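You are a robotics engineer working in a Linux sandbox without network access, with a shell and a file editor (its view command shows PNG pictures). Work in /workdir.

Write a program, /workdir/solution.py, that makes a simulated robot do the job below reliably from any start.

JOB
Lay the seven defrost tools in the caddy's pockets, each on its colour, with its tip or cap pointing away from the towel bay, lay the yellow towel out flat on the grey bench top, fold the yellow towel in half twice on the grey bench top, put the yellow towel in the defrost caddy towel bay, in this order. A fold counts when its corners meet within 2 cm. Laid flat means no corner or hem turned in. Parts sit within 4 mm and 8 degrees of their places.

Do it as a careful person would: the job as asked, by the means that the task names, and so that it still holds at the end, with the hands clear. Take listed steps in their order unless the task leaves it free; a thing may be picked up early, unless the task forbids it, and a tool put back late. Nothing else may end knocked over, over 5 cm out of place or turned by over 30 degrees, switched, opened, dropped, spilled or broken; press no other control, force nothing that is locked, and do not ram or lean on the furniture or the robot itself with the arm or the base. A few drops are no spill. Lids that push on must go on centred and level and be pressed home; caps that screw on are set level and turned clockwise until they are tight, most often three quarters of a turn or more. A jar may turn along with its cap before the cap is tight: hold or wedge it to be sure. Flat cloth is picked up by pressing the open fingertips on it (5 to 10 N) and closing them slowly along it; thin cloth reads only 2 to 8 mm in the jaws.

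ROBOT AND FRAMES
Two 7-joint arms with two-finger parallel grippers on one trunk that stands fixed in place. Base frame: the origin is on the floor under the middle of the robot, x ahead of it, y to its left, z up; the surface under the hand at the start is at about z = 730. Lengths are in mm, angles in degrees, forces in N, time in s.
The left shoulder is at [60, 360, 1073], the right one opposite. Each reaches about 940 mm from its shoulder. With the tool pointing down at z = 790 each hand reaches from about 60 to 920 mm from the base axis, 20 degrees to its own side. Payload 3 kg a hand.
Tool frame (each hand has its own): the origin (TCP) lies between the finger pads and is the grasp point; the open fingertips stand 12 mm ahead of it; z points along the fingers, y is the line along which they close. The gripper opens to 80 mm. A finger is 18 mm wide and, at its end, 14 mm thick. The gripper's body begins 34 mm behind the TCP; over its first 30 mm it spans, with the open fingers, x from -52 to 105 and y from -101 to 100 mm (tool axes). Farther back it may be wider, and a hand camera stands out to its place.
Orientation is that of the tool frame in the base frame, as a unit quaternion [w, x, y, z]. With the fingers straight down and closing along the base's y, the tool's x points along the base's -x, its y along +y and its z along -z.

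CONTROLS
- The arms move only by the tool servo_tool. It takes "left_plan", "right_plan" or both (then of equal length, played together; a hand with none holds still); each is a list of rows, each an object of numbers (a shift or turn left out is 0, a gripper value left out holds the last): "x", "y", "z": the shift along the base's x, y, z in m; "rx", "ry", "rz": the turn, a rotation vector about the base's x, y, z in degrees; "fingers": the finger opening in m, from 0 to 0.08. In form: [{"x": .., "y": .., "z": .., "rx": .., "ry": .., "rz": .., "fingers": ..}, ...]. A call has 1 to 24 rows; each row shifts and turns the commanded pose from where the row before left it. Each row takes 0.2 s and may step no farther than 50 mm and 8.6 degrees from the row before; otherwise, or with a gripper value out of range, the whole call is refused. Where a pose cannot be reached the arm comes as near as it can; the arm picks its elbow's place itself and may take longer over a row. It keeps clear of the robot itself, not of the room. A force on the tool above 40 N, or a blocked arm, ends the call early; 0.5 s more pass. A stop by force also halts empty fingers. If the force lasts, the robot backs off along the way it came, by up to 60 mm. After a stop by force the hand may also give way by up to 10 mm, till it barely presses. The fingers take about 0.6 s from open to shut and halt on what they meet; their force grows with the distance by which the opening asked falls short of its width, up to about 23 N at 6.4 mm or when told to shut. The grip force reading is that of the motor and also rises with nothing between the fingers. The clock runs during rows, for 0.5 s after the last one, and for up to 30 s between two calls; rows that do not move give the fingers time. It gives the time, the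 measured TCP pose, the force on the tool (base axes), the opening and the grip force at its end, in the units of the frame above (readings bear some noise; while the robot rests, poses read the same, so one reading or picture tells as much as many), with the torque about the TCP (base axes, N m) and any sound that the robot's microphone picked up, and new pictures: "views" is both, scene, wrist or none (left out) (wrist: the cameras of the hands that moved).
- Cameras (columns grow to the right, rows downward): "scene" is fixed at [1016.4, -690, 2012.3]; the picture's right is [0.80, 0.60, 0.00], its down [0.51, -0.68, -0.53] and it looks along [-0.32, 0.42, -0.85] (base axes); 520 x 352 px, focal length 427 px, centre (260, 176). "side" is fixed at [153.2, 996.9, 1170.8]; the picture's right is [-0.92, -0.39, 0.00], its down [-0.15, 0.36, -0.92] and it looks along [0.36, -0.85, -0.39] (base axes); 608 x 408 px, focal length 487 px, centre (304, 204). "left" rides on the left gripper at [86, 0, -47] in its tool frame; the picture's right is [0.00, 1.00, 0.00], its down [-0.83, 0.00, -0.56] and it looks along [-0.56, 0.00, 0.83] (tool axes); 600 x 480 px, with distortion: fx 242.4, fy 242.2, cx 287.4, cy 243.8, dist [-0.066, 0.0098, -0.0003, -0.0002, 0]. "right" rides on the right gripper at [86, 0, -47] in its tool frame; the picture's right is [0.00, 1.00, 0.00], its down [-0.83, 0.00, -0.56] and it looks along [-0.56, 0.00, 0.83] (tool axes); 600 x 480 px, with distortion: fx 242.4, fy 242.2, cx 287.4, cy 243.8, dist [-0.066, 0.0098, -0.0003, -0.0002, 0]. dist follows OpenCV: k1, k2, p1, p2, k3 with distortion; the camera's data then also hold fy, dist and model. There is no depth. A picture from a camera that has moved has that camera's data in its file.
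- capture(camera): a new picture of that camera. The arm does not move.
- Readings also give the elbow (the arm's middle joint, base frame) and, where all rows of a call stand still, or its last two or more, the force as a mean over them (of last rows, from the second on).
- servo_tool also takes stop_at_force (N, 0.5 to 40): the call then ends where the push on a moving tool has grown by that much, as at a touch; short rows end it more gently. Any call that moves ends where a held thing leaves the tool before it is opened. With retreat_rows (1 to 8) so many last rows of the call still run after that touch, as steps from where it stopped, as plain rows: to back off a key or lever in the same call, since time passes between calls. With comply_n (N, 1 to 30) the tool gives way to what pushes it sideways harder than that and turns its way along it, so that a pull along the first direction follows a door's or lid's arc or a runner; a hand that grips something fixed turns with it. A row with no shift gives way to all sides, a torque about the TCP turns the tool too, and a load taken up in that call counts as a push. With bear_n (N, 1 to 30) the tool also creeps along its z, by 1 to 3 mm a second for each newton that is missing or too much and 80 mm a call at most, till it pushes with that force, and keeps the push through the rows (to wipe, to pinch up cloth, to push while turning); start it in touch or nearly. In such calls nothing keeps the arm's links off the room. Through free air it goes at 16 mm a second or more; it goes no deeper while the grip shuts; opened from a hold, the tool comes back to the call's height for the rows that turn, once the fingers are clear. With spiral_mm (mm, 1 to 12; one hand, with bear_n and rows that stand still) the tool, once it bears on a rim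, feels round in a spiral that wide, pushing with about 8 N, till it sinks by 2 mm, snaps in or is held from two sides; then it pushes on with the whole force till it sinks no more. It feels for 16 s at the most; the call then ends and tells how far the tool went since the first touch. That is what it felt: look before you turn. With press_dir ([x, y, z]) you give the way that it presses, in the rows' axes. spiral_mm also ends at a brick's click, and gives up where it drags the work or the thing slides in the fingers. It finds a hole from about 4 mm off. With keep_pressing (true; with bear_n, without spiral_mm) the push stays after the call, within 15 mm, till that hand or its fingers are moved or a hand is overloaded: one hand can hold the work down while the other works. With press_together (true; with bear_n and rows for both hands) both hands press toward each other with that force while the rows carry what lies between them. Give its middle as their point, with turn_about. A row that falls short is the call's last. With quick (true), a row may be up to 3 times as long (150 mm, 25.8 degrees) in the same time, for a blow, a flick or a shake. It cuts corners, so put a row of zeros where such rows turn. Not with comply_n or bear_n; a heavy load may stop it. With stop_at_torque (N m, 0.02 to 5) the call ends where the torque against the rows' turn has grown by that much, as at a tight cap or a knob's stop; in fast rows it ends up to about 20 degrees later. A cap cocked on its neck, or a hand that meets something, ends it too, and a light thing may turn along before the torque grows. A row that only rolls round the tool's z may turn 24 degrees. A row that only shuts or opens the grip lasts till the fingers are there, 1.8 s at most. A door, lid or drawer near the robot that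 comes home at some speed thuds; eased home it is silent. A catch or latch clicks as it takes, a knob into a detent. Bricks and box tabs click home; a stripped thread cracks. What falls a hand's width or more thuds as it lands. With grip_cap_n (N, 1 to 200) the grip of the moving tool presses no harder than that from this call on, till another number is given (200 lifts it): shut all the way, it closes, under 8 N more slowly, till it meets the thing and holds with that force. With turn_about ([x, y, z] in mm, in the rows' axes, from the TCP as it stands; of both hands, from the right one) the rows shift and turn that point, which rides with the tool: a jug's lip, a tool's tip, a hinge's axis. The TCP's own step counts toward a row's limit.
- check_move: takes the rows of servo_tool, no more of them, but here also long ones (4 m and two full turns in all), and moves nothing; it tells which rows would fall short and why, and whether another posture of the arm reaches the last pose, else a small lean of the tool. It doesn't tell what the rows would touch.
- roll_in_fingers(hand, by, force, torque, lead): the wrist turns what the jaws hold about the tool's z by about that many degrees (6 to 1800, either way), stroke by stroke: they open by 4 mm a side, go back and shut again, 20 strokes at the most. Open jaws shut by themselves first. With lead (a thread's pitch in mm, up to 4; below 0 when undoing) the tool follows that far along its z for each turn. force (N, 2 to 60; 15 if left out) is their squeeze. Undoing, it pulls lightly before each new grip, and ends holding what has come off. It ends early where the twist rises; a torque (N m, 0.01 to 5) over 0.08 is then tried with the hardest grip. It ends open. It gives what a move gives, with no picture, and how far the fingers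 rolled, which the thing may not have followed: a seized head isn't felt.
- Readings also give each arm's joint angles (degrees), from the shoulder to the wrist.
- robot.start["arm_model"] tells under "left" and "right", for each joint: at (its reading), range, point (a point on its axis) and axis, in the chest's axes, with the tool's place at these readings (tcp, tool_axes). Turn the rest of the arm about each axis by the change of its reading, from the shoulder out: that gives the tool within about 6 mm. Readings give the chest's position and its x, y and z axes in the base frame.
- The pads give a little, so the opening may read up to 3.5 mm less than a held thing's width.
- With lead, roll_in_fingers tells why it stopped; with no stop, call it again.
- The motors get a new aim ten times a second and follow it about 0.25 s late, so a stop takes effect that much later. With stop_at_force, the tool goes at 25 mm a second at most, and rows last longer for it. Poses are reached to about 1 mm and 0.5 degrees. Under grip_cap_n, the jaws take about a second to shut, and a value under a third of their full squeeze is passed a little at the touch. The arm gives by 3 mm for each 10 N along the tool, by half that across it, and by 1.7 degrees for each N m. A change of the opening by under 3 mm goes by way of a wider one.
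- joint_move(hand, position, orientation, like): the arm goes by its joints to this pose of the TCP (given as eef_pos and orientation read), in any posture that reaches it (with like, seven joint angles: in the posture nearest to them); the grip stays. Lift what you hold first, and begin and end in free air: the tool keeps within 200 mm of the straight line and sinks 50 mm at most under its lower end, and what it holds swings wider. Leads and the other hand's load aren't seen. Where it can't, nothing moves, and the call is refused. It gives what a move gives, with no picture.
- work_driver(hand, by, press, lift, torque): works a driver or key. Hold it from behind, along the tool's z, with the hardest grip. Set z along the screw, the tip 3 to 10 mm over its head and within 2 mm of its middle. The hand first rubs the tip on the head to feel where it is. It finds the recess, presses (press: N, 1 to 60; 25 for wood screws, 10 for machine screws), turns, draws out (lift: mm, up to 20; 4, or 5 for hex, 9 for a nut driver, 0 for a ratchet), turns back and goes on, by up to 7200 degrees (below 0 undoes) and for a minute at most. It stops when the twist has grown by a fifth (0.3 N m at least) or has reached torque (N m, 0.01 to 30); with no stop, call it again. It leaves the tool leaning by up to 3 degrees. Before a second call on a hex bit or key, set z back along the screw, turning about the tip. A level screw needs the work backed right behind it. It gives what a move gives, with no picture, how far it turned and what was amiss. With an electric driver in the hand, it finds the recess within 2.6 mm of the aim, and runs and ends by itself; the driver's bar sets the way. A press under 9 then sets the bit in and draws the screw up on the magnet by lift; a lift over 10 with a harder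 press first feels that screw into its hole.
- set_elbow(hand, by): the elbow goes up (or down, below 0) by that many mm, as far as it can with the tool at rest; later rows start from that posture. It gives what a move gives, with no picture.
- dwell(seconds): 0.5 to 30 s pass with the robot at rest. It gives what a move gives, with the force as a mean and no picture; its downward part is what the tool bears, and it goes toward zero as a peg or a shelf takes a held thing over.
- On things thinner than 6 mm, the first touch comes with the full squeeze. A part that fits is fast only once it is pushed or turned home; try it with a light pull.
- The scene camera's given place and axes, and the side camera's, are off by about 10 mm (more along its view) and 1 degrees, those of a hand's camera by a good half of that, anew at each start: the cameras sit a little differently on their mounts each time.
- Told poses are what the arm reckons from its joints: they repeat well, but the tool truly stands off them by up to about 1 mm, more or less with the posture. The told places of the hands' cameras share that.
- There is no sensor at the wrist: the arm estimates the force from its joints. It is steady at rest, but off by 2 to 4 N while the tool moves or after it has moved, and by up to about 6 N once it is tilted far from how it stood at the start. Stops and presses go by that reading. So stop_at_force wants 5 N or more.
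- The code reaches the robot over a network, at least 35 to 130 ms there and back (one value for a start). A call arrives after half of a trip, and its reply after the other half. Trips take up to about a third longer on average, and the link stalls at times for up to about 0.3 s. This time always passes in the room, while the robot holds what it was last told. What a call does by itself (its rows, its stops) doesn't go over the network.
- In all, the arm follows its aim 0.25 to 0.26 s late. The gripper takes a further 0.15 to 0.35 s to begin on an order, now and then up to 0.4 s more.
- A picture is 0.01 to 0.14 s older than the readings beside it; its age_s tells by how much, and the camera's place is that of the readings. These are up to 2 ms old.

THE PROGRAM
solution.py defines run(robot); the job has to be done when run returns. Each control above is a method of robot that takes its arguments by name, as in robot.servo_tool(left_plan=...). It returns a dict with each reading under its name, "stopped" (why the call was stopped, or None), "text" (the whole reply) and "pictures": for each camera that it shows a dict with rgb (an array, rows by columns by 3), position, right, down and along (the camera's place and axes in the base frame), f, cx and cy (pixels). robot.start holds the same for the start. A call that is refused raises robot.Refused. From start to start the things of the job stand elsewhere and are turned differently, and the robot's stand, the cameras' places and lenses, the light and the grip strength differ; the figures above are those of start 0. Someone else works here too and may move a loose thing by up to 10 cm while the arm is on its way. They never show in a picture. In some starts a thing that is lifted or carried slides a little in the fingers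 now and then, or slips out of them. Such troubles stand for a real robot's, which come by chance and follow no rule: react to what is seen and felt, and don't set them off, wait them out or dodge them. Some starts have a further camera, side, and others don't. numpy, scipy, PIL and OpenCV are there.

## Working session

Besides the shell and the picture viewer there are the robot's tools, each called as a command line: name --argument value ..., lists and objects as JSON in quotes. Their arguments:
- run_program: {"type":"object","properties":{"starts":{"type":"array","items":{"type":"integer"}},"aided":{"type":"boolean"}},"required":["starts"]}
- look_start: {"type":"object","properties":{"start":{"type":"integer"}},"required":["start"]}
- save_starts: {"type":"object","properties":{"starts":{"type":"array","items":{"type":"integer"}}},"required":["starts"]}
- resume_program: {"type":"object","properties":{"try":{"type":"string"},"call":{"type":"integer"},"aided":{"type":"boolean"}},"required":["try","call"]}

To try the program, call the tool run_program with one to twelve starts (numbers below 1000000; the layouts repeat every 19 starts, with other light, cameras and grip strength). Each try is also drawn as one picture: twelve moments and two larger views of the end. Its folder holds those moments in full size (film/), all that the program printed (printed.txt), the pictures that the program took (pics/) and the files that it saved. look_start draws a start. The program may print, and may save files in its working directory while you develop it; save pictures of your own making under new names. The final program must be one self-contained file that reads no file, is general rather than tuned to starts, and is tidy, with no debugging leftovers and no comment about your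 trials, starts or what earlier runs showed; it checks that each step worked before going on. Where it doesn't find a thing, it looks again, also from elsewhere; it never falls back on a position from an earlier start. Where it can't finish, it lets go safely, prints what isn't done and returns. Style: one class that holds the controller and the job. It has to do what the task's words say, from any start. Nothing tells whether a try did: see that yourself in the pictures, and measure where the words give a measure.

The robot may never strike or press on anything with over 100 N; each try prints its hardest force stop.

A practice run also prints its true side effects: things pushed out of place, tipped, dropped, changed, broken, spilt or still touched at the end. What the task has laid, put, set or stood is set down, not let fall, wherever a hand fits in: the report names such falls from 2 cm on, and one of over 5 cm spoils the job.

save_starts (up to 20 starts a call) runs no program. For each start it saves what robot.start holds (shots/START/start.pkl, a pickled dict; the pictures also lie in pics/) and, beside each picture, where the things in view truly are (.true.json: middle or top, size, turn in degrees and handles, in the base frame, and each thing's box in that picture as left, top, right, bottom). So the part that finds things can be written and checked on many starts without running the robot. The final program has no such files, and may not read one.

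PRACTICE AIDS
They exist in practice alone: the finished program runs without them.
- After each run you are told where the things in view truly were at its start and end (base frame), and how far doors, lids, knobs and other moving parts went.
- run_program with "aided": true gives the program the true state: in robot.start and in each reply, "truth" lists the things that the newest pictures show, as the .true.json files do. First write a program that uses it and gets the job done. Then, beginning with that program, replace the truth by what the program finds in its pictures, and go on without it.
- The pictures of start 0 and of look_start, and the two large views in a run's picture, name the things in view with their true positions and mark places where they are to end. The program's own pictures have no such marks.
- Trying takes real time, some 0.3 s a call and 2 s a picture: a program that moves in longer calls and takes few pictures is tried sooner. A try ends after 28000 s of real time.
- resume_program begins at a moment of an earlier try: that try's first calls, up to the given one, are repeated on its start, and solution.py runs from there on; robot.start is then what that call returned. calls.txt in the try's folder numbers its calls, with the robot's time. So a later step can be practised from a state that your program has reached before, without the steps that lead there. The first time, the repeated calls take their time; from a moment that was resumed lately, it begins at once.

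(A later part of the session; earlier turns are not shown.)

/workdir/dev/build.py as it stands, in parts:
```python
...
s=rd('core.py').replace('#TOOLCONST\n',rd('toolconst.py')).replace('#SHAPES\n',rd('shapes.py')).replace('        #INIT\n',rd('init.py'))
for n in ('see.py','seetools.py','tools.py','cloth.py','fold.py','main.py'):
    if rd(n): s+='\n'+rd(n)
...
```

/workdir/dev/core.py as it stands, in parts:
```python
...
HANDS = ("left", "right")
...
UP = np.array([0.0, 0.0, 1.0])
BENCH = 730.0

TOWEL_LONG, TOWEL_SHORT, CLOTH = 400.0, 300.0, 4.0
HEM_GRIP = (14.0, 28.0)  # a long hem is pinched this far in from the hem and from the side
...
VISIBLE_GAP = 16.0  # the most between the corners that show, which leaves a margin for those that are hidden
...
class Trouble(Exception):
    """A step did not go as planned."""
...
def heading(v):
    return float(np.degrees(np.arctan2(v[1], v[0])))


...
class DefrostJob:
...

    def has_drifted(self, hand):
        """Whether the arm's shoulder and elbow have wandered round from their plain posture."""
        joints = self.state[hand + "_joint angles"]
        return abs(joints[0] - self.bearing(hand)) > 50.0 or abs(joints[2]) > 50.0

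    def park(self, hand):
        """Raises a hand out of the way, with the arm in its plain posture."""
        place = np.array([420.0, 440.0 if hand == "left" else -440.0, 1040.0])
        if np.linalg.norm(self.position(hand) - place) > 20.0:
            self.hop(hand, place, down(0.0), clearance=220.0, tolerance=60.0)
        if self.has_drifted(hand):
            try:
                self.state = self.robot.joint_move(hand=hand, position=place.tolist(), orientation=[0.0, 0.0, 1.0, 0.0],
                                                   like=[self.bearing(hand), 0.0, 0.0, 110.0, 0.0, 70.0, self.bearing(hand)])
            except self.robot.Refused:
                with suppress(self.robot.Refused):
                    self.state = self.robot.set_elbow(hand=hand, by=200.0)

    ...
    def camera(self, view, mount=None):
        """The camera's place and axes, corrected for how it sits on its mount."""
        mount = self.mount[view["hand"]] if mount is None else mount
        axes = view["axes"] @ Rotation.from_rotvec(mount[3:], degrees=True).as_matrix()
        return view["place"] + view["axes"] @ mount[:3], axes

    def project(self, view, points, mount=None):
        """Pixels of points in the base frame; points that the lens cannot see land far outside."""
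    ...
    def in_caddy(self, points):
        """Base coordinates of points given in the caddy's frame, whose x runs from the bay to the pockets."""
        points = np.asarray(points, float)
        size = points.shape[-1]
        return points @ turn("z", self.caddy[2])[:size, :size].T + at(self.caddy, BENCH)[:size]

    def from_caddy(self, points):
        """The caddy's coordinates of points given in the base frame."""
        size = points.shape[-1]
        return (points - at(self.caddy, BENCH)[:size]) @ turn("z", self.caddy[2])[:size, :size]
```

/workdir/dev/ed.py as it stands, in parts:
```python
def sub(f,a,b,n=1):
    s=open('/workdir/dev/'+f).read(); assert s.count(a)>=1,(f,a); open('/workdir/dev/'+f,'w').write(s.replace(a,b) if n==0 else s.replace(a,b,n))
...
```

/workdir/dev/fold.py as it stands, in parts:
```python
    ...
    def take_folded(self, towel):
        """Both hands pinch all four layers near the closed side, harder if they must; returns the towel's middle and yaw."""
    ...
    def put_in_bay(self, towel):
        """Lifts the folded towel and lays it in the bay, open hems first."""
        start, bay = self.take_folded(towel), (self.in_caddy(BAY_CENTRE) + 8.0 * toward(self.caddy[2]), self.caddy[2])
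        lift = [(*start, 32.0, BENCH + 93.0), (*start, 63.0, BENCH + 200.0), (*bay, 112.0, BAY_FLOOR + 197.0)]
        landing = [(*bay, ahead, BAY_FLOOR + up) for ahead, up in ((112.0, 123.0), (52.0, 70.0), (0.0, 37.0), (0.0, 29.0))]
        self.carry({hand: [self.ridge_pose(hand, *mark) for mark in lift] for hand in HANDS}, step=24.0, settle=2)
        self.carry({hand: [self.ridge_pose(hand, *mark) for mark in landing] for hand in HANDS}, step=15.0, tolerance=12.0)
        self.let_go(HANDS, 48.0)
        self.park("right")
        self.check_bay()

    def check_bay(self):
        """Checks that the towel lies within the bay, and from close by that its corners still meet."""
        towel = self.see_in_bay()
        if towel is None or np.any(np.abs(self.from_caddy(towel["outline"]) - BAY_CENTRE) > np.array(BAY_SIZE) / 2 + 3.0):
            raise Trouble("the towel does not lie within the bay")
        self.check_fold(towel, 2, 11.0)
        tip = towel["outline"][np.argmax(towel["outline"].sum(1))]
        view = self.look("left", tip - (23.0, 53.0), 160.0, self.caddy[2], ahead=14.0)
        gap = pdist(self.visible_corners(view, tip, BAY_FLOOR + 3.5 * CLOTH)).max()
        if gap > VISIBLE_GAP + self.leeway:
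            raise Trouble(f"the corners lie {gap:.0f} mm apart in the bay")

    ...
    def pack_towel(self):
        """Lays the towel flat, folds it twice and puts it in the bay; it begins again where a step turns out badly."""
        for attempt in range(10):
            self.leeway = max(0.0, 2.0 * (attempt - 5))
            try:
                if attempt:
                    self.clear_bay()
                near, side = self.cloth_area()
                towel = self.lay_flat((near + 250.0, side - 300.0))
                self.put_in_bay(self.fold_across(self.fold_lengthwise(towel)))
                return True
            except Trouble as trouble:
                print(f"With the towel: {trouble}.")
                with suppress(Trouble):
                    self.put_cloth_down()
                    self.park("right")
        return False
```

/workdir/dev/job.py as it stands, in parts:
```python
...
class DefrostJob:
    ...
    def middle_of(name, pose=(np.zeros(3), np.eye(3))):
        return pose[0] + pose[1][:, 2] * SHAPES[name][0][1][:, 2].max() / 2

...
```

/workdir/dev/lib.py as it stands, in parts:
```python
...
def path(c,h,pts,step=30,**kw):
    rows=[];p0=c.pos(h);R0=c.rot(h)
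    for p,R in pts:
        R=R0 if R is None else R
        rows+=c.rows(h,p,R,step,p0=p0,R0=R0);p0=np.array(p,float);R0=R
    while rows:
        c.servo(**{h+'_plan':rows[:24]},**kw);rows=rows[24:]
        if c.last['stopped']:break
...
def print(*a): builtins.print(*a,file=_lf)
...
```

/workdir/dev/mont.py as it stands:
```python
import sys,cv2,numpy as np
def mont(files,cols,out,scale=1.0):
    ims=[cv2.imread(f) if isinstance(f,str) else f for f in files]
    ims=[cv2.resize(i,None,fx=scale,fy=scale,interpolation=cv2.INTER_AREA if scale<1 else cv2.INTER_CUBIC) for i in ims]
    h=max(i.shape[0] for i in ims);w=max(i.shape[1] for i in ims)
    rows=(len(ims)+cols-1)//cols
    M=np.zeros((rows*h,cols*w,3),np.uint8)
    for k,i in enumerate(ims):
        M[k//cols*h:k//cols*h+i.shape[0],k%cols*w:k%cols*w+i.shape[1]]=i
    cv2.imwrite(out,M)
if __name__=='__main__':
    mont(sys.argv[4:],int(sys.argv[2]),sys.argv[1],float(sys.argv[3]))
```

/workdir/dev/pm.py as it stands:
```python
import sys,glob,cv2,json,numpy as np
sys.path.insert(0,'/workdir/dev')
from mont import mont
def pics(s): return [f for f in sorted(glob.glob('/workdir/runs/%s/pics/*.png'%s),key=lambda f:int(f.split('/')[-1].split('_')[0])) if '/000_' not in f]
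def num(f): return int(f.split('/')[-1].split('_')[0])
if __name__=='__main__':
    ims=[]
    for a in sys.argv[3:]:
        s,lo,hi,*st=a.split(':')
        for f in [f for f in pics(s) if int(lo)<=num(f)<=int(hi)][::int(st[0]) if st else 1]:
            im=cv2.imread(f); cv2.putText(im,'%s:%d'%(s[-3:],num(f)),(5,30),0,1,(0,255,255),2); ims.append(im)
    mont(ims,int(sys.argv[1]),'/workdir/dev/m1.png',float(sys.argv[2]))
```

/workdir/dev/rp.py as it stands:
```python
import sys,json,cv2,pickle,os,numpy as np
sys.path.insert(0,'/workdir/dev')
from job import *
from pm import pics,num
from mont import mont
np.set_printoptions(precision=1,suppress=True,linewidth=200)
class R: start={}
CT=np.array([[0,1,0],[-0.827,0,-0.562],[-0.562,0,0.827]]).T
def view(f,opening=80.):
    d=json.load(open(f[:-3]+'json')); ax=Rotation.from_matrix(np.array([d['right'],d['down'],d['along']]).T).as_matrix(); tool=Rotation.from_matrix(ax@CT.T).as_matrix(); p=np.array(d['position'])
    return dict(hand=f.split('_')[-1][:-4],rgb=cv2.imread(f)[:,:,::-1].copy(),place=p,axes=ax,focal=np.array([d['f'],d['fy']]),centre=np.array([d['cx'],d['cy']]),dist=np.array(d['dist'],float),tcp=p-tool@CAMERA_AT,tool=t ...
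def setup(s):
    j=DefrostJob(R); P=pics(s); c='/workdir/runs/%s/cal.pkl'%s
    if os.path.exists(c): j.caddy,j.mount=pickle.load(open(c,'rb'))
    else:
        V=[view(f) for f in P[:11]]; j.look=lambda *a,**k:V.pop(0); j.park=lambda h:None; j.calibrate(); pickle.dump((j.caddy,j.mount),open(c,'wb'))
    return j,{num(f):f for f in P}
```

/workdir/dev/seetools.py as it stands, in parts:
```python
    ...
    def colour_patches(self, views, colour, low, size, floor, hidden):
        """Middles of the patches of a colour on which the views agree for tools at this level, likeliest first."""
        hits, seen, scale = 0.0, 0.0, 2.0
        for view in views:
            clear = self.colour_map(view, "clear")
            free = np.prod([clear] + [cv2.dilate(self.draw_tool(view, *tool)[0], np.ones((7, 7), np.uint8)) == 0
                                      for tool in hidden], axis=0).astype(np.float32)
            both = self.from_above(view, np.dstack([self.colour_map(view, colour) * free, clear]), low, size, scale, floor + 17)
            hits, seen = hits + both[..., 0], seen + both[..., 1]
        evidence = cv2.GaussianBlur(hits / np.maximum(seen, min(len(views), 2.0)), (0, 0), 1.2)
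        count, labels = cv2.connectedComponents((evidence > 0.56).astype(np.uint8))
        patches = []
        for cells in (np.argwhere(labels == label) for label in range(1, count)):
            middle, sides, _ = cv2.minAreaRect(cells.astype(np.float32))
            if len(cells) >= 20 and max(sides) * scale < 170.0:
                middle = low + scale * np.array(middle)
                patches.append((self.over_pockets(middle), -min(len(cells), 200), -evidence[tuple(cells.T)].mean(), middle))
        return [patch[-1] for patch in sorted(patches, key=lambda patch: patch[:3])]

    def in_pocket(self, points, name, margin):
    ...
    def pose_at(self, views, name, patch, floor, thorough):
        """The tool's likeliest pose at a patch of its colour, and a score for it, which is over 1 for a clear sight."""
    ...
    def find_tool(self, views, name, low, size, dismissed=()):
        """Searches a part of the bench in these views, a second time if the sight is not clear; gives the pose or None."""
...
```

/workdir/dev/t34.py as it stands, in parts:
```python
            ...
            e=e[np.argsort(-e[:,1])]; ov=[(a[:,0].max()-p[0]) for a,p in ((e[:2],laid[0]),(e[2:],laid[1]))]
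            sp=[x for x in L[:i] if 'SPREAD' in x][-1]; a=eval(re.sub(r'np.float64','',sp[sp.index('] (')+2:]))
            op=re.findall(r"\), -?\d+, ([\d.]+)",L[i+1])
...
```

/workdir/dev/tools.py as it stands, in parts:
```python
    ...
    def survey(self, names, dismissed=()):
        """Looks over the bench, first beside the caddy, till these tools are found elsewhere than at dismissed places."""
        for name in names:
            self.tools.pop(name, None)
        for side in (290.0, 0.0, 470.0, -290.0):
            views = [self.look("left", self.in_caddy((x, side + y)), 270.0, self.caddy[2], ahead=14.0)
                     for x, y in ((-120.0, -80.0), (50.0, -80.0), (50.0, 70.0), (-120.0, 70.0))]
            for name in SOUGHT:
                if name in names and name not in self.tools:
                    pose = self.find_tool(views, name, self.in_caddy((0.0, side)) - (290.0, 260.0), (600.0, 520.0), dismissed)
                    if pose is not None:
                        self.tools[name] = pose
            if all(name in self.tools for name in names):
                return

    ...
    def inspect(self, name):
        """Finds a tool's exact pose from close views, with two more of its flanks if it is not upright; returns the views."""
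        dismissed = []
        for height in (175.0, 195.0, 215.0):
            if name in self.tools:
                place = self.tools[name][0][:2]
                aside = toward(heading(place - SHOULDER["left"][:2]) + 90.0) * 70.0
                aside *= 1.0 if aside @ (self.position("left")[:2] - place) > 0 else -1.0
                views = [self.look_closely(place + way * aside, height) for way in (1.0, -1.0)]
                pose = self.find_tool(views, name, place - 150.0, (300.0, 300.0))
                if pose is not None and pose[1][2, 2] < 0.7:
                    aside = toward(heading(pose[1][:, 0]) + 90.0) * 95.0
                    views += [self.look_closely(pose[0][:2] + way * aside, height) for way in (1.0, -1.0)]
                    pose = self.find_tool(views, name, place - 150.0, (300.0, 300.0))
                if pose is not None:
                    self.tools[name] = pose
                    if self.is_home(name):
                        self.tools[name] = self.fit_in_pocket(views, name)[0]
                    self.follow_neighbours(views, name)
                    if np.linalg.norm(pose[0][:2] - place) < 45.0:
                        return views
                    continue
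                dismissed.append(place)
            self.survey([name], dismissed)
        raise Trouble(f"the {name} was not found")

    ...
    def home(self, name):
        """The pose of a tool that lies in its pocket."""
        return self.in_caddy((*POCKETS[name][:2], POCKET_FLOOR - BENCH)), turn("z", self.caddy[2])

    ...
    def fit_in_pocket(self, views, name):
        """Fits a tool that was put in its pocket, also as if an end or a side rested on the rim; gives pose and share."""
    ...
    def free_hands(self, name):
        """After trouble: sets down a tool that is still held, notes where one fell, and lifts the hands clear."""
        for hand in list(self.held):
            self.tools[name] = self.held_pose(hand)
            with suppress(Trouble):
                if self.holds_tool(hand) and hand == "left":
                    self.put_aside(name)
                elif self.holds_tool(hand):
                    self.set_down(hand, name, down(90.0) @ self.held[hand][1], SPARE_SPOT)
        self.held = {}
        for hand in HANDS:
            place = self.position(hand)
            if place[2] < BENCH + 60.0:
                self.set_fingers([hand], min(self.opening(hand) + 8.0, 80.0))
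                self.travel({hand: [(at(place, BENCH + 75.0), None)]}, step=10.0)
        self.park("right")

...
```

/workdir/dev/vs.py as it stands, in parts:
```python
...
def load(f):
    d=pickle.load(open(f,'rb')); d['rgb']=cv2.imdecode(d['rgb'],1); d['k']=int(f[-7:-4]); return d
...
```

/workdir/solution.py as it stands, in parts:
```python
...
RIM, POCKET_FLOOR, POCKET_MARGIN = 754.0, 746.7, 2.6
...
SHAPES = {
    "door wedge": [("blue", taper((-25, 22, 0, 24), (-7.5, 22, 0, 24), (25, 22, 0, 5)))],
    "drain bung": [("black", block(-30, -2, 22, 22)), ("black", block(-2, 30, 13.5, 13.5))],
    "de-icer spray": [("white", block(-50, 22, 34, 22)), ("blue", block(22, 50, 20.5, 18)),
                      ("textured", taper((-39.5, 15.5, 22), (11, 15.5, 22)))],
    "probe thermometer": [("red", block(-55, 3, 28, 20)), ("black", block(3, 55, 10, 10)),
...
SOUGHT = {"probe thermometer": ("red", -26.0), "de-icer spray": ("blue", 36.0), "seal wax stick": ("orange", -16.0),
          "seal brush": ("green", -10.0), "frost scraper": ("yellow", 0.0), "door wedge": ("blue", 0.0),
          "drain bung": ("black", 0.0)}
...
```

```bash
cd /workdir/runs; cat 053_start109/printed.txt | head -20; head -3 053_start109/calls.txt | cut -c1-400; grep -n -E "1655|1677|1681" 053_start109/calls.txt | cut -c1-300 | head; sed -n 1655,1682p 053_start109/calls.txt | cut -c1-330; for d in 053_start1*; do echo $d $(wc -l < $d/calls.txt) $(stat -c %y $d/calls.txt | cut -c12-19) $(ls -t $d/pics/*.png | tail -1 | xargs stat -c %y | cut -c12-19)  $(ls -t $d/pics/*.png | head -1 | xargs stat -c %y | cut -c12-19) $(tail -1 $d/calls.txt | cut -c1-40); done
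```

```text
With the towel: the corners lie 21 mm apart in the bay.
With the towel: the corners do not meet after fold 1.
With the towel: the left hand did not get to its place.
With the towel: the corners lie 17 mm apart in the bay.
With the towel: the corners lie 25 mm apart in the bay.
With the towel: the left hand did not get to its place.
With the towel: the left hand did not get to its place.
Not done: the frost scraper is not in its pocket.
1 2.8 s servo_tool
2 4.3 s servo_tool
3 4.3 s capture
814:814 1681.2 s servo_tool
1655:1655 3613.6 s servo_tool
1677:1677 3660.1 s servo_tool
1681:1681 3675.0 s servo_tool
1655 3613.6 s servo_tool
1656 3616.4 s servo_tool
1657 3616.4 s capture
1658 3619.5 s servo_tool
1659 3620.5 s servo_tool
1660 3622.1 s servo_tool
1661 3623.3 s servo_tool
1662 3625.7 s servo_tool
1663 3626.8 s servo_tool
1664 3632.2 s servo_tool
1665 3633.6 s servo_tool
1666 3639.0 s servo_tool
1667 3640.9 s servo_tool
1668 3643.5 s servo_tool
1669 3644.9 s servo_tool
1670 3648.5 s servo_tool
1671 3648.5 s capture
1672 3652.4 s servo_tool
1673 3653.3 s servo_tool
1674 3654.7 s servo_tool
1675 3655.9 s servo_tool
1676 3659.0 s servo_tool
1677 3660.1 s servo_tool
1678 3665.5 s servo_tool
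1679 3667.7 s servo_tool
1680 3673.1 s servo_tool
1681 3675.0 s servo_tool
1682 3676.7 s servo_tool
053_start100 587 00:00:00 00:00:00 00:00:00 587 1207.2 s servo_tool
053_start101 1599 00:00:00 00:00:00 00:00:00 1599 3991.9 s servo_tool
053_start102 467 00:00:00 00:00:00 00:00:00 467 922.4 s servo_tool
053_start103 448 00:00:00 00:00:00 00:00:00 448 881.6 s servo_tool
053_start104 354 00:00:00 00:00:00 00:00:00 354 596.8 s servo_tool
053_start105 378 00:00:00 00:00:00 00:00:00 378 710.3 s servo_tool
053_start106 1124 00:00:00 00:00:00 00:00:00 1124 2787.4 s servo_tool
053_start107 430 00:00:00 00:00:00 00:00:00 430 831.5 s servo_tool
053_start108 715 00:00:00 00:00:00 00:00:00 715 1410.7 s servo_tool
053_start109 1968 00:00:00 00:00:00 00:00:00 1968 4334.4 s servo_tool
053_start110 970 00:00:00 00:00:00 00:00:00 970 2104.4 s servo_tool
053_start111 644 00:00:00 00:00:00 00:00:00 644 1294.3 s servo_tool
```

```bash
cd /workdir/dev; cat t39.py; grep -n -A22 "^POCKETS" job.py | head -80; cat cloth.py | grep -n -A32 "def carry"; cat ed.py
```

```text
from rp import *
j,P=setup('053_start101'); print(j.caddy); K=sorted(P); print(K[11:40])
V=[view(P[k]) for k in K[11:15]]; low=j.in_caddy((0.,290.))-(290.,260.)
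for fl in (BENCH,RIM+4): print(j.colour_patches(V,'black',low,(600.,520.),fl,[]))
for th in (False,True): p,s=j.pose_at(V,'drain bung',np.array([274.,360.]),BENCH,th); print(p and (p[0],heading(p[1][:,0])),s)
ims=[]
for v in V: ims+=[v['rgb'][:,:,::-1].copy(),np.dstack([j.colour_map(v,'black')*255]*3).astype(np.uint8)]
j,P=setup('053_start106')
for k in (101,103,106,108,112,116,118,121): im=cv2.imread(P[k]); cv2.putText(im,str(k),(5,30),0,1,(0,255,255),2); ims.append(im)
mont(ims,4,'/workdir/dev/m2.png',0.65)
37:POCKETS = {
38-    "seal wax stick": (99.5, -114.8, 80.0, 24.0, (235, 125, 40)),
39-    "probe thermometer": (99.5, -71.4, 110.0, 28.0, (215, 35, 45)),
40-    "door wedge": (63.5, -29.0, 50.0, 22.0, (25, 75, 220)),
41-    "drain bung": (130.5, -29.0, 60.0, 22.0, (18, 20, 28)),
42-    "de-icer spray": (99.5, 16.6, 100.0, 34.0, (225, 228, 235)),
43-    "seal brush": (99.5, 60.3, 120.0, 18.0, (25, 150, 70)),
44-    "frost scraper": (99.5, 106.7, 120.0, 40.0, (240, 220, 60)),
45-}
46-
47-
48-class Trouble(Exception):
49-    """A step did not go as planned."""
50-
51-
52-def turn(axis, degrees):
53-    """Rotation matrix about an axis, given as a letter or a vector."""
54-    axis = np.eye(3)["xyz".index(axis)] if isinstance(axis, str) else unit(axis)
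55-    return Rotation.from_rotvec(axis * np.radians(degrees)).as_matrix()
56-
57-
58-def down(yaw=0.0, pitch=0.0):
59-    """Hand pointing down; its camera looks toward yaw, and more steeply with a positive pitch."""
150:    def carry(self, paths, step=28.0, tolerance=40.0, **options):
151-        """Moves hands that hold the cloth, leaning them where the reach needs it and keeping their bodies off the bench."""
152-        def pose(hand, place, rotation):
153-            rotation = self.within_reach(hand, place, rotation)
154-            body = np.array([(x, y, -34.0) for x in (-52.0, 105.0) for y in (-100.0, 100.0)]) @ rotation[2]
155-            return at(place, max(place[2], BENCH + 8.0 - body.min())), rotation
156-
157-        self.follow({hand: [pose(hand, *mark) for mark in path] for hand, path in paths.items()},
158-                    step=step, tolerance=tolerance, **options)
159-        if any(self.opening(hand) < 1.0 for hand in paths):
160-            raise Trouble("the towel slipped from the fingers")
161-
162-    def let_go(self, hands, width=50.0):
163-        self.set_fingers(hands, width)
164-        self.travel({hand: [(self.position(hand) + 30.0 * UP, None), (self.position(hand) + 120.0 * UP, None)]
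165-                     for hand in hands}, step=40.0)
166-
167-    def corner_grip(self, hand, corner, final, end):
168-        """A pinch astride the corner's bisector, and the yaw at which that bisector points along final."""
169-        yaw, change = heading(corner["inward"]), wrap(final - heading(corner["inward"]))
170-        low, high = WRIST_TURN[hand]
171-        swing = heading(end - SHOULDER[hand][:2]) - heading(corner["at"] - SHOULDER[hand][:2])
172-
173-        def room(option):
174-            first = self.wrist_turn(hand, corner["at"], option)
175-            last = first + change - swing
176-            return min(first - low, high - first, last - low, high - last)
177-
178-        yaw = max((yaw, yaw + 180.0), key=room)
179-        return (corner["at"] + 35.0 * corner["inward"], yaw, corner["inward"]), yaw + change
180-
181-    def can_pinch(self, hand, xy):
182-        near, _ = self.cloth_area()
def sub(f,a,b,n=1):
    s=open('/workdir/dev/'+f).read(); assert s.count(a)>=1,(f,a); open('/workdir/dev/'+f,'w').write(s.replace(a,b) if n==0 else s.replace(a,b,n))
def between(f,start,end,new):
    s=open('/workdir/dev/'+f).read(); i=s.index(start); k=s.index(end,i+1) if end else len(s); open('/workdir/dev/'+f,'w').write(s[:i]+new+s[k:])
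```

```bash
cd /workdir/runs; awk '{d=$2-p; p=$2; printf "%s:%.1f%s ", $1, d, ($4=="capture"?"C":"")}' 053_start109/calls.txt | tr ' ' '\n' | sed -n '1645,1680p;1930,1968p' | tr '\n' ' '; echo; ls 053_start109/ 053_start109/film; cd ../dev;  sed -n 95,150p cloth.py; grep -n -A25 "def put_cloth_down" cloth.py; grep -n -A14 "def cloth_area" cloth.py; grep -h "start1\|caddy" ../runs/053_start109/*.txt | head -3
```

```text
1645:0.7 1646:1.6 1647:1.2 1648:2.4 1649:1.1 1650:5.5 1651:1.4 1652:5.6 1653:1.9 1654:2.0 1655:1.4 1656:2.8 1657:0.0C 1658:3.1 1659:1.0 1660:1.6 1661:1.2 1662:2.4 1663:1.1 1664:5.4 1665:1.4 1666:5.4 1667:1.9 1668:2.6 1669:1.4 1670:3.6 1671:0.0C 1672:3.9 1673:0.9 1674:1.4 1675:1.2 1676:3.1 1677:1.1 1678:5.4 1679:2.2 1680:5.4 1930:3.1 1931:3.6 1932:3.6 1933:0.1C 1934:4.2 1935:4.3 1936:2.4 1937:0.8 1938:1.3 1939:1.2 1940:1.2 1941:1.1 1942:3.2 1943:1.2 1944:5.4 1945:0.7 1946:4.0 1947:2.1 1948:1.6 1949:4.4 1950:4.6 1951:3.3 1952:1.2 1953:3.3 1954:0.0C 1955:2.3 1956:3.1 1957:0.0C 1958:3.4 1959:4.9 1960:2.6 1961:0.0C 1962:1.8 1963:0.1C 1964:1.8 1965:0.0C 1966:1.8 1967:0.1C 1968:4.1 
053_start109/:
calls.txt
film
film.png
pics
printed.txt
solution.py

053_start109/film:
00_0s.png
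01_84s.png
02_217s.png
03_423s.png
04_724s.png
05_1110s.png
06_1518s.png
07_2303s.png
08_2693s.png
09_3147s.png
10_3870s.png
11_4334s.png
        box = cv2.boxPoints(cv2.minAreaRect(outline.astype(np.float32))).astype(float)
        sides = np.linalg.norm(box - np.roll(box, -1, 0), axis=1)[:2]
        corner_gap = max(np.linalg.norm(outline - corner, axis=1).min() for corner in box)
        inside = np.min([np.abs(cross2(unit(box[(k + 1) % 4] - box[k]), outline - box[k])) for k in range(4)], axis=0)
        return box, np.sort(sides)[::-1], max(corner_gap, inside.max())

    def is_flat(self, towel):
        _, sides, fault = self.rectangle_of(towel)
        square = sum(corner["square"] for corner in towel["corners"])
        return (square == 4 and fault < 14.0 and towel["share"] > 0.945
                and sides[0] > TOWEL_LONG - 12 and sides[1] > TOWEL_SHORT - 12)

    # --------------------------------------------------- handling the towel

    def cloth_area(self):
        """Where the towel is worked: x of the near edge, and y of the side toward the caddy."""
        corners = self.in_caddy([(-175, -135), (175, -135)])
        return self.caddy[0] - 205.0, corners[:, 1].min() - 75.0

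    def press(self, hands, newtons):
        for _ in range(5):
            self.servo(**{hand + "_plan": [{}] * 3 for hand in hands}, bear_n=newtons)
            if all(self.force(hand)[2] > newtons - 2.5 for hand in hands):
                return

    def pinch(self, grips, width, layers, newtons, roll=0.0):
        """Presses the open fingertips on the cloth and shuts them; returns the hands that got nothing.

        Each grip is (xy, yaw, inward); a roll lowers the finger that is on the outer side.
        """
        poses = {}
        for hand, (xy, yaw, inward) in grips.items():
            place = at(xy, BENCH + TIP + CLOTH * layers + 3.0)
            rotation = self.within_reach(hand, place, turn(np.cross(at(inward, 0.0), UP), roll) @ down(yaw), most=16.0)
            poses[hand] = (place - at(TIP * rotation[:2, 2], 0.0), rotation)
            self.hop(hand, poses[hand][0] + 40.0 * UP, rotation, clearance=150.0, fingers=width)
        self.follow({hand: [(place + 16.0 * UP, None)] for hand, (place, _) in poses.items()}, step=25.0)
        self.travel({hand: [pose] for hand, pose in poses.items()}, step=5.0, stop_at_force=8.0)
        self.press(grips, newtons)
        rows = [{"fingers": width / 2000.0}, {"fingers": 0.0}]
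        if self.servo(**{hand + "_plan": rows for hand in grips}, bear_n=newtons):
            self.servo(**{hand + "_plan": [{}, {"fingers": 0.0}] for hand in grips}, bear_n=newtons - 2.0)
        self.travel({hand: [(self.position(hand) + 14.0 * UP, None)] for hand in grips}, step=7.0, fingers=0.0, settle=1)
        return [hand for hand in grips if not 1.0 < self.opening(hand) < 30.0]

    def take(self, grips, width=46.0):
        """Pinches a single layer with each of these hands, trying again farther in where a hand got nothing."""
        missing = list(grips)
        for deeper, newtons in ((0.0, 8.0), (4.0, 9.0), (10.0, 10.0)):
            missing = self.pinch({hand: (xy + deeper * inward, yaw, inward) for hand, (xy, yaw, inward) in grips.items()
                                  if hand in missing}, width, 1, newtons)
            if not missing:
                return
        raise Trouble("the towel could not be pinched")

    def carry(self, paths, step=28.0, tolerance=40.0, **options):
379:    def put_cloth_down(self):
380-        """Lowers whatever cloth the hands still hold to the free bench and clears the hands."""
381-        near, side = self.cloth_area()
382-        holding = [hand for hand in HANDS if 1.0 < self.opening(hand) < 30.0]
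383-        if holding:
384-            span = float(np.linalg.norm(self.position("left") - self.position("right"))) if len(holding) == 2 else 0.0
385-            lanes = {"left": side - 110.0, "right": side - (110.0 + min(span, 400.0) if span else 330.0)}
386-            self.travel({hand: [(at((near + 130.0, lanes[hand]), max(self.position(hand)[2], BENCH + 100.0)), None),
387-                                (at((near + 130.0, lanes[hand]), BENCH + 75.0), None)] for hand in holding}, step=25.0)
388-        self.let_go(HANDS, 60.0)
389-        self.park("left")
109:    def cloth_area(self):
110-        """Where the towel is worked: x of the near edge, and y of the side toward the caddy."""
111-        corners = self.in_caddy([(-175, -135), (175, -135)])
112-        return self.caddy[0] - 205.0, corners[:, 1].min() - 75.0
113-
114-    def press(self, hands, newtons):
115-        for _ in range(5):
116-            self.servo(**{hand + "_plan": [{}] * 3 for hand in hands}, bear_n=newtons)
117-            if all(self.force(hand)[2] > newtons - 2.5 for hand in hands):
118-                return
119-
120-    def pinch(self, grips, width, layers, newtons, roll=0.0):
121-        """Presses the open fingertips on the cloth and shuts them; returns the hands that got nothing.
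122-
123-        Each grip is (xy, yaw, inward); a roll lowers the finger that is on the outer side.
```

```bash
cd /workdir/dev; cat > t41.py <<'E'
from rp import *
import glob
for s in (101,106,109,104):
    j,P=setup('053_start%d'%s); print(s,j.caddy)
j,P=setup('053_start109'); K=sorted(P)
for k in K:
    if 1640<k<1700: v=view(P[k]); print(k,v['hand'],v['tcp'])
E
python3 t41.py; ls /workdir/shots | wc -l; ls /workdir/shots | head -50 | tr '\n' ' '
```

```text
101 [485.2 169.7  -0.1]
106 [634.2 169.6  -0.1]
109 [534.8 170.1  -0.1]
104 [587.4 220.4   0.1]
1641 right [ 637.  -260.5  956.5]
1650 right [ 559.4 -246.7  866.1]
1655 right [ 627.2 -158.9  917.2]
1677 left [536.9 169.3 957.1]
1681 right [ 657.9 -340.2 1086.9]
1695 right [ 577.1 -288.8 1087.9]
19
0 1 10 11 12 13 14 15 16 17 18 2 3 4 5 6 7 8 9 
```

```bash
cd /workdir/dev; cat > t41.py <<'E'
from rp import *
for s,lo,hi in ((109,1641,1681),(109,1980,2045)):
    j,P=setup('053_start%d'%s); K=sorted(P)
    L=[l.split() for l in open('/workdir/runs/053_start%d/calls.txt'%s)]
    C=[i for i,l in enumerate(L) if l[3]=='capture']; print(len(K),len(C))
    K=K[-len(C):]
    m=dict(zip(C,K)); a=[i for i in C if lo<=m[i]<=hi]
    print(' '.join(('[%d %s]'%(m[i],view(P[m[i]])['tcp'].round()) if i in m else '%d:%.1f%s'%(i+1,float(L[i][1])-float(L[i-1][1]),'' if L[i][3]=='servo_tool' else L[i][3])) for i in range(a[0],a[-1]+1)))
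E
python3 t41.py
```

```text
208 208
[1641 [ 637. -261.  957.]] 1563:2.1 1564:1.0 1565:1.4 1566:1.2 1567:1.1 1568:1.4 1569:1.2 1570:3.2 [1650 [ 559. -247.  866.]] 1572:2.9 1573:1.4 1574:1.5 1575:1.4 [1655 [ 627. -159.  917.]] 1577:3.5 1578:3.8 1579:2.5 1580:0.8 1581:1.4 1582:1.2 1583:1.1 1584:3.5 1585:1.1 1586:5.8 1587:1.0 1588:2.8 1589:0.7 1590:4.0 1591:1.4 1592:1.4 1593:3.6 1594:4.3joint_move 1595:3.4 1596:4.6joint_move 1597:2.2 [1677 [537. 169. 957.]] 1599:2.2 1600:2.1 [1681 [ 658. -340. 1087.]]
208 208
[1980 [ 588. -257. 1087.]] 1898:3.6 1899:3.7 1900:1.8 1901:0.8 1902:1.4 1903:1.1 1904:1.2 1905:1.2 1906:2.9 1907:2.0 1908:3.5 [1992 [499. -80. 832.]] [1993 [ 497. -420.  830.]] 1911:2.4 1912:1.6 1913:1.4 1914:4.3 1915:1.5joint_move 1916:3.6 [2000 [ 637. -255.  957.]] 1918:2.2 1919:0.8 1920:1.4 1921:1.1 1922:1.2 1923:2.7 1924:1.2 1925:3.2 [2009 [ 554. -235.  867.]] 1927:2.9 1928:1.4 1929:1.4 1930:3.1 1931:3.6joint_move 1932:3.6 [2016 [ 623. -150.  918.]] 1934:4.2 1935:4.3 1936:2.4 1937:0.8 1938:1.3 1939:1.2 1940:1.2 1941:1.1 1942:3.2 1943:1.2 1944:5.4 1945:0.7 1946:4.0 1947:2.1 1948:1.6 1949:4.4 1950:4.6joint_move 1951:3.3 1952:1.2joint_move 1953:3.3 [2038 [536. 169. 958.]] 1955:2.3 1956:3.1 [2041 [571. 218. 817.]] 1958:3.4 1959:4.9joint_move 1960:2.6 [2045 [683. 309. 843.]]
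```

```bash
cd /workdir/dev; mkdir -p bak053; cp core.py tools.py seetools.py fold.py bak053/; cat > e54.py <<'E'
from ed import *
sub('seetools.py','''            hits, seen = hits + both[..., 0], seen + both[..., 1]
''','''            eye = self.camera(view)[0]
            behind = eye[0] + (low[0] + scale * np.arange(len(both)) - eye[0]) * (eye[2] - BENCH) / (eye[2] - floor - 17)
            both[behind < self.caddy[0] - BENCH_EDGE] = 0.0
            hits, seen = hits + both[..., 0], seen + both[..., 1]
''')
sub('seetools.py','''            if len(cells) >= 20 and max(sides) * scale < 170.0:
                middle = low + scale * np.array(middle)
''','''            middle = low + scale * np.array(middle)
            x, y = self.from_caddy(middle)
            if len(cells) >= 20 and max(sides) * scale < 170.0 and not (x > 182.0 and y < 140.0):  # not the leaflet
''')
sub('core.py','BENCH = 730.0\n','BENCH = 730.0\nBENCH_EDGE = 228.0  # from the caddy\'s middle; the dark floor shows beyond it\n')
sub('core.py','''    def has_drifted(self, hand):''','''    def has_drifted(self, hand, most=50.0):''')
sub('core.py','''> 50.0 or abs(joints[2]) > 50.0''','''> most or abs(joints[2]) > most''')
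sub('core.py','''    def park(self, hand):''','''    def park(self, hand, drift=50.0):''')
sub('core.py','''        if self.has_drifted(hand):
            try:''','''        if self.has_drifted(hand, drift):
            try:''')
sub('fold.py','''        start, bay = self.take_folded(towel), (''','''        for hand in HANDS:
            if self.has_drifted(hand, 25.0):  # the arms will work close together
                self.park(hand, 25.0)
        start, bay = self.take_folded(towel), (''')
sub('fold.py','gap > VISIBLE_GAP + self.leeway:','gap > min(VISIBLE_GAP + self.leeway, 20.0):')
sub('fold.py','''        for attempt in range(10):
            self.leeway = max(0.0, 2.0 * (attempt - 5))
''','''        for attempt, leeway in enumerate((0.0, 0.0, 1.0, 2.5, 12.0)):
            self.leeway = leeway
''')
sub('tools.py','''        raise Trouble(f"the {name} was not found")''','''        self.tools.pop(name, None)
        raise Trouble(f"the {name} was not found")''')
E
python3 e54.py; grep -n "solution" build.py; cp ../solution.py /tmp/sol_keep.py; python3 build.py x; cat > t42.py <<'E'
from rp import *
import time,sys
N='drain bung'
def show(j,p): return None if p is None else (p[0].round(),round(heading(p[1][:,0])),p[1][2].round(2))
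if sys.argv[1]=='a':
    j,P=setup('053_start101'); K=sorted(P)
    V=[view(P[k]) for k in K[11:15]]; low=j.in_caddy((0.,290.))-(290.,260.)
    for fl in (BENCH,RIM+4): print(j.colour_patches(V,'black',low,(600.,520.),fl,[]))
    print(show(j,j.find_tool(V,N,low,(600.,520.))))
    ks=[k for k in K if 205<k<330]; vs={k:view(P[k]) for k in ks}
    print([(k,tuple(vs[k]['tcp'].round())) for k in ks][:24])
    near=[k for k in ks if vs[k]['tcp'][0]<420 and vs[k]['tcp'][2]<900]
    for a,b in list(zip(near[::2],near[1::2]))[:3]:
        print(a,b,show(j,j.find_tool([vs[a],vs[b]],N,np.array([274.,360.])-150,(300.,300.))))
else:
    j,P=setup('053_start106'); K=sorted(P); print(j.home(N)[0])
    ks=[k for k in K if 90<k<150]; vs={k:view(P[k]) for k in ks}
    print([(k,tuple(vs[k]['tcp'].round())) for k in ks])
    ks=[k for k in ks if k>95]
    V=[vs[k] for k in ks[:2]]; pl=j.home(N)[0][:2]
    for fl in (BENCH,RIM+4): print(j.colour_patches(V,'black',pl-150,(300.,300.),fl,[]))
    print(show(j,j.find_tool(V,N,pl-150,(300.,300.))))
    for th in (False,True): p,s=j.pose_at(V,N,pl,BENCH,th); print(show(j,p),s)
    p,s=j.fit_in_pocket(V,N); print(show(j,p),s)
    print(SHAPES[N],SOUGHT[N])
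E
(python3 t42.py a > a.txt 2>&1 &  python3 t42.py b > b.txt 2>&1; wait); sleep 2; cat a.txt b.txt | sed 's/np.float64//g'
```

```text
8:if len(sys.argv)>1: open('/workdir/solution.py','w').write(s)
[array([277.1, 363.9]), array([599.6, 462.7]), array([745.3, 441.7]), array([454.4, 499.3]), array([323.6, 264.7]), array([594.9, 409.8]), array([500.5, 470. ]), array([687.1, 384.8]), array([505.6, 213.7]), array([552.6, 497.7]), array([588.9, 215. ])]
[array([287.9, 376.9]), array([351.6, 293.7]), array([735.8, 445. ]), array([584.6, 315.7]), array([491. , 241.7]), array([453.6, 338.7]), array([468.6, 503.7]), array([482.6, 314.7]), array([391.6, 333.7]), array([581. , 458.9]), array([623.6, 337.7]), array([480.6, 484.7])]
(array([273., 359., 730.]), 67, array([0., 0., 1.]))
[(207, ((406.0), (161.0), (801.0))), (220, ((430.0), (67.0), (832.0))), (222, ((508.0), (210.0), (833.0))), (224, ((404.0), (169.0), (802.0))), (230, ((539.0), (200.0), (816.0))), (238, ((676.0), (222.0), (892.0))), (240, ((692.0), (350.0), (892.0))), (243, ((677.0), (213.0), (911.0))), (245, ((658.0), (82.0), (903.0))), (247, ((662.0), (168.0), (903.0))), (249, ((701.0), (122.0), (929.0))), (252, ((429.0), (379.0), (928.0))), (254, ((600.0), (379.0), (928.0))), (256, ((599.0), (529.0), (928.0))), (258, ((430.0), (529.0), (927.0))), (261, ((687.0), (350.0), (923.0))), (263, ((672.0), (223.0), (923.0))), (265, ((672.0), (214.0), (900.0))), (267, ((656.0), (84.0), (891.0))), (270, ((430.0), (379.0), (928.0))), (272, ((600.0), (380.0), (927.0))), (274, ((599.0), (529.0), (928.0))), (276, ((430.0), (529.0), (928.0))), (279, ((676.0), (349.0), (913.0)))]
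207 224 None
[764.7 140.5 746.7]
[(91, ((751.0), (200.0), (818.0))), (95, ((764.0), (65.0), (858.0))), (98, ((793.0), (204.0), (867.0))), (101, ((815.0), (174.0), (903.0))), (103, ((795.0), (46.0), (894.0))), (106, ((803.0), (134.0), (903.0))), (108, ((800.0), (123.0), (903.0))), (112, ((862.0), (71.0), (803.0))), (116, ((782.0), (36.0), (884.0))), (118, ((802.0), (158.0), (891.0))), (121, ((578.0), (377.0), (927.0))), (123, ((748.0), (380.0), (927.0))), (125, ((731.0), (529.0), (935.0))), (127, ((578.0), (529.0), (927.0))), (130, ((836.0), (362.0), (902.0))), (132, ((828.0), (236.0), (903.0))), (135, ((799.0), (121.0), (904.0))), (137, ((791.0), (155.0), (878.0))), (140, ((579.0), (379.0), (927.0))), (142, ((748.0), (379.0), (928.0))), (144, ((731.0), (529.0), (934.0))), (146, ((578.0), (529.0), (928.0))), (149, ((576.0), (89.0), (928.0)))]
[]
[]
None
(array([753., 153., 761.]), -1, array([ 0.1,  1. , -0. ])) 1.122003
(array([752., 155., 761.]), 2, array([0., 1., 0.])) 1.1491337
(array([765., 141., 747.]), -1, array([0., 0., 1.])) 0.7600111329770548
[('black', array([[-30. ,  -8.5,   2.5],
       [-30. ,  -8.5,  19.5],
       [-30. ,   8.5,   2.5],
       [-30. ,   8.5,  19.5],
       [ -2. ,  -8.5,   2.5],
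       [ -2. ,  -8.5,  19.5],
       [ -2. ,   8.5,   2.5],
       [ -2. ,   8.5,  19.5],
       [-27.5, -11. ,   2.5],
       [-27.5, -11. ,  19.5],
       [-27.5,  11. ,   2.5],
       [-27.5,  11. ,  19.5],
       [ -4.5, -11. ,   2.5],
       [ -4.5, -11. ,  19.5],
       [ -4.5,  11. ,   2.5],
       [ -4.5,  11. ,  19.5],
       [-27.5,  -8.5,   0. ],
       [-27.5,  -8.5,  22. ],
       [-27.5,   8.5,   0. ],
       [-27.5,   8.5,  22. ],
       [ -4.5,  -8.5,   0. ],
       [ -4.5,  -8.5,  22. ],
       [ -4.5,   8.5,   0. ],
       [ -4.5,   8.5,  22. ]])), ('black', array([[-2. , -4.2,  2.5],
       [-2. , -4.2, 11. ],
       [-2. ,  4.2,  2.5],
       [-2. ,  4.2, 11. ],
       [30. , -4.2,  2.5],
       [30. , -4.2, 11. ],
       [30. ,  4.2,  2.5],
       [30. ,  4.2, 11. ],
       [ 0.5, -6.8,  2.5],
       [ 0.5, -6.8, 11. ],
       [ 0.5,  6.8,  2.5],
       [ 0.5,  6.8, 11. ],
       [27.5, -6.8,  2.5],
       [27.5, -6.8, 11. ],
       [27.5,  6.8,  2.5],
       [27.5,  6.8, 11. ],
       [ 0.5, -4.2,  0. ],
       [ 0.5, -4.2, 13.5],
       [ 0.5,  4.2,  0. ],
       [ 0.5,  4.2, 13.5],
       [27.5, -4.2,  0. ],
       [27.5, -4.2, 13.5],
       [27.5,  4.2,  0. ],
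       [27.5,  4.2, 13.5]]))] ('black', 0.0)
```

```bash
cd /workdir/dev; cat > t43.py <<'E'
from rp import *
import sys
from multiprocessing import Pool
N='drain bung'
def work(a):
    s,ka,kb=a; j,P=setup('053_start%d'%s); V=[view(P[ka]),view(P[kb])]; pl=j.home(N)[0][:2]
    out=[]
    for th in (False,True):
        p,sc=j.pose_at(V,N,pl,BENCH,th); out.append(None if p is None else (list((j.middle_of(N,p)-j.middle_of(N,j.home(N))).round()),round(heading(p[1][:,0])),list(p[1][2].round(1)),round(float(sc),2)))
    return a,out,round(j.fit_in_pocket(V,N)[1],2)
jobs=[]
for s,lo,hi,n in ((101,0,900,8),(106,96,400,8)):
    j,P=setup('053_start%d'%s); pl=j.home(N)[0]
    ks=[]
    for k in sorted(P):
        if lo<k<hi:
            d=json.load(open(P[k][:-3]+'json'))
            if 'left' in P[k] and np.linalg.norm(np.array(d['position'])[:2]-pl[:2])<150 and 900<d['position'][2]<980: ks.append(k)
    pr=[(a,b) for a,b in zip(ks,ks[1:]) if b-a<=3]
    jobs+=[(s,a,b) for a,b in pr[::max(1,len(pr)//n)][:n]]
with Pool(4) as p:
    for r in p.map(work,jobs): print(str(r).replace('np.float64',''))
E
nproc; time python3 t43.py; python3 - <<'E'
import sys; sys.path.insert(0,'/workdir/dev')
from rp import *
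j,P=setup('053_start106'); ims=[]
for k in (98,101,106,118,135,137):
    v=view(P[k]); c=j.project(v,j.home('drain bung')[0]).astype(int); im=cv2.imread(P[k]); im=cv2.copyMakeBorder(im,80,80,80,80,0)[c[1]:c[1]+160,c[0]:c[0]+160]
    ims.append(cv2.resize((255*(im/255.)**0.5).astype(np.uint8),None,fx=3,fy=3,interpolation=cv2.INTER_CUBIC))
cv2.imwrite('/workdir/dev/m2.png',np.vstack([np.hstack(ims[:3]),np.hstack(ims[3:])]))
E
```

```text
2
((101, 13, 15), [([(-3.0), (6.0), (14.0)], -10, [(-0.4), (-0.9), (0.0)], 0.97), ([(-7.0), (-1.0), (6.0)], -174, [(0.4), (0.9), (0.0)], 1.11)], 0.73)
((101, 307, 310), [([(-12.0), (9.0), (-0.0)], -1, [(-0.0), (-0.0), (-1.0)], 1.06), ([(-12.0), (10.0), (1.0)], 0, [(0.0), (-0.0), (-1.0)], 1.03)], 0.43)
((101, 380, 382), [None, None], 0.34)
((101, 446, 448), [([(17.0), (-4.0), (-1.0)], -11, [(-0.0), (0.0), (1.0)], 0.85), ([(11.0), (0.0), (-0.0)], 178, [(0.0), (-0.0), (1.0)], 0.87)], 0.0)
((101, 495, 497), [([(-2.0), (6.0), (-1.0)], -10, [(0.0), (-0.0), (1.0)], 0.84), ([(-5.0), (6.0), (-6.0)], -1, [(-0.0), (-0.0), (-1.0)], 1.02)], 0.31)
((101, 556, 558), [([(-2.0), (-2.0), (1.0)], 0, [(0.0), (0.1), (1.0)], 1.45), ([(-2.0), (-2.0), (1.0)], 0, [(0.0), (0.1), (1.0)], 1.45)], 0.85)
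((101, 636, 638), [([(12.0), (4.0), (-1.0)], 171, [(-0.0), (0.0), (1.0)], 0.91), ([(12.0), (2.0), (-3.0)], 177, [(-0.2), (-1.0), (0.0)], 0.93)], 0.81)
((101, 698, 700), [([(10.0), (3.0), (-3.0)], 176, [(-0.0), (0.0), (1.0)], 1.12), ([(10.0), (1.0), (-3.0)], 180, [(-0.0), (-1.0), (0.1)], 1.17)], 0.44)
((106, 98, 101), [([(-12.0), (2.0), (3.0)], -1, [(0.1), (1.0), (-0.0)], 1.12), ([(-12.0), (3.0), (4.0)], 2, [(0.0), (1.0), (0.0)], 1.15)], 0.76)
((106, 103, 106), [([(-0.0), (-2.0), (0.0)], -3, [(-0.1), (0.0), (-1.0)], 1.31), ([(-0.0), (-2.0), (1.0)], -2, [(-0.1), (0.1), (-1.0)], 1.32)], 0.64)
((106, 116, 118), [([(1.0), (-2.0), (1.0)], -3, [(0.1), (-0.1), (1.0)], 1.31), ([(1.0), (-3.0), (0.0)], -8, [(0.0), (1.0), (0.0)], 1.32)], 0.59)
((106, 135, 137), [([(-12.0), (3.0), (4.0)], 1, [(-0.2), (1.0), (-0.0)], 1.04), ([(-12.0), (3.0), (4.0)], 1, [(-0.2), (1.0), (-0.0)], 1.04)], 0.77)
((106, 202, 204), [([(-12.0), (3.0), (4.0)], 1, [(-0.1), (1.0), (-0.0)], 1.05), ([(-12.0), (3.0), (4.0)], 1, [(-0.1), (1.0), (-0.0)], 1.05)], 0.76)
((106, 290, 292), [([(0.0), (-2.0), (-1.0)], -5, [(-0.0), (0.0), (-1.0)], 1.38), ([(0.0), (-2.0), (-1.0)], -5, [(-0.1), (0.1), (-1.0)], 1.38)], 0.64)
((106, 294, 297), [([(3.0), (2.0), (-6.0)], -1, [(0.0), (1.0), (-0.0)], 1.24), ([(3.0), (1.0), (-6.0)], -5, [(-0.0), (0.0), (-1.0)], 1.16)], 0.82)
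((106, 303, 305), [([(-13.0), (3.0), (5.0)], 0, [(0.0), (-1.0), (-0.0)], 1.08), ([(-3.0), (2.0), (0.0)], 179, [(-0.0), (-0.1), (-1.0)], 1.21)], 0.81)
real	0m12.436s
user	0m21.838s
sys	0m0.271s
```

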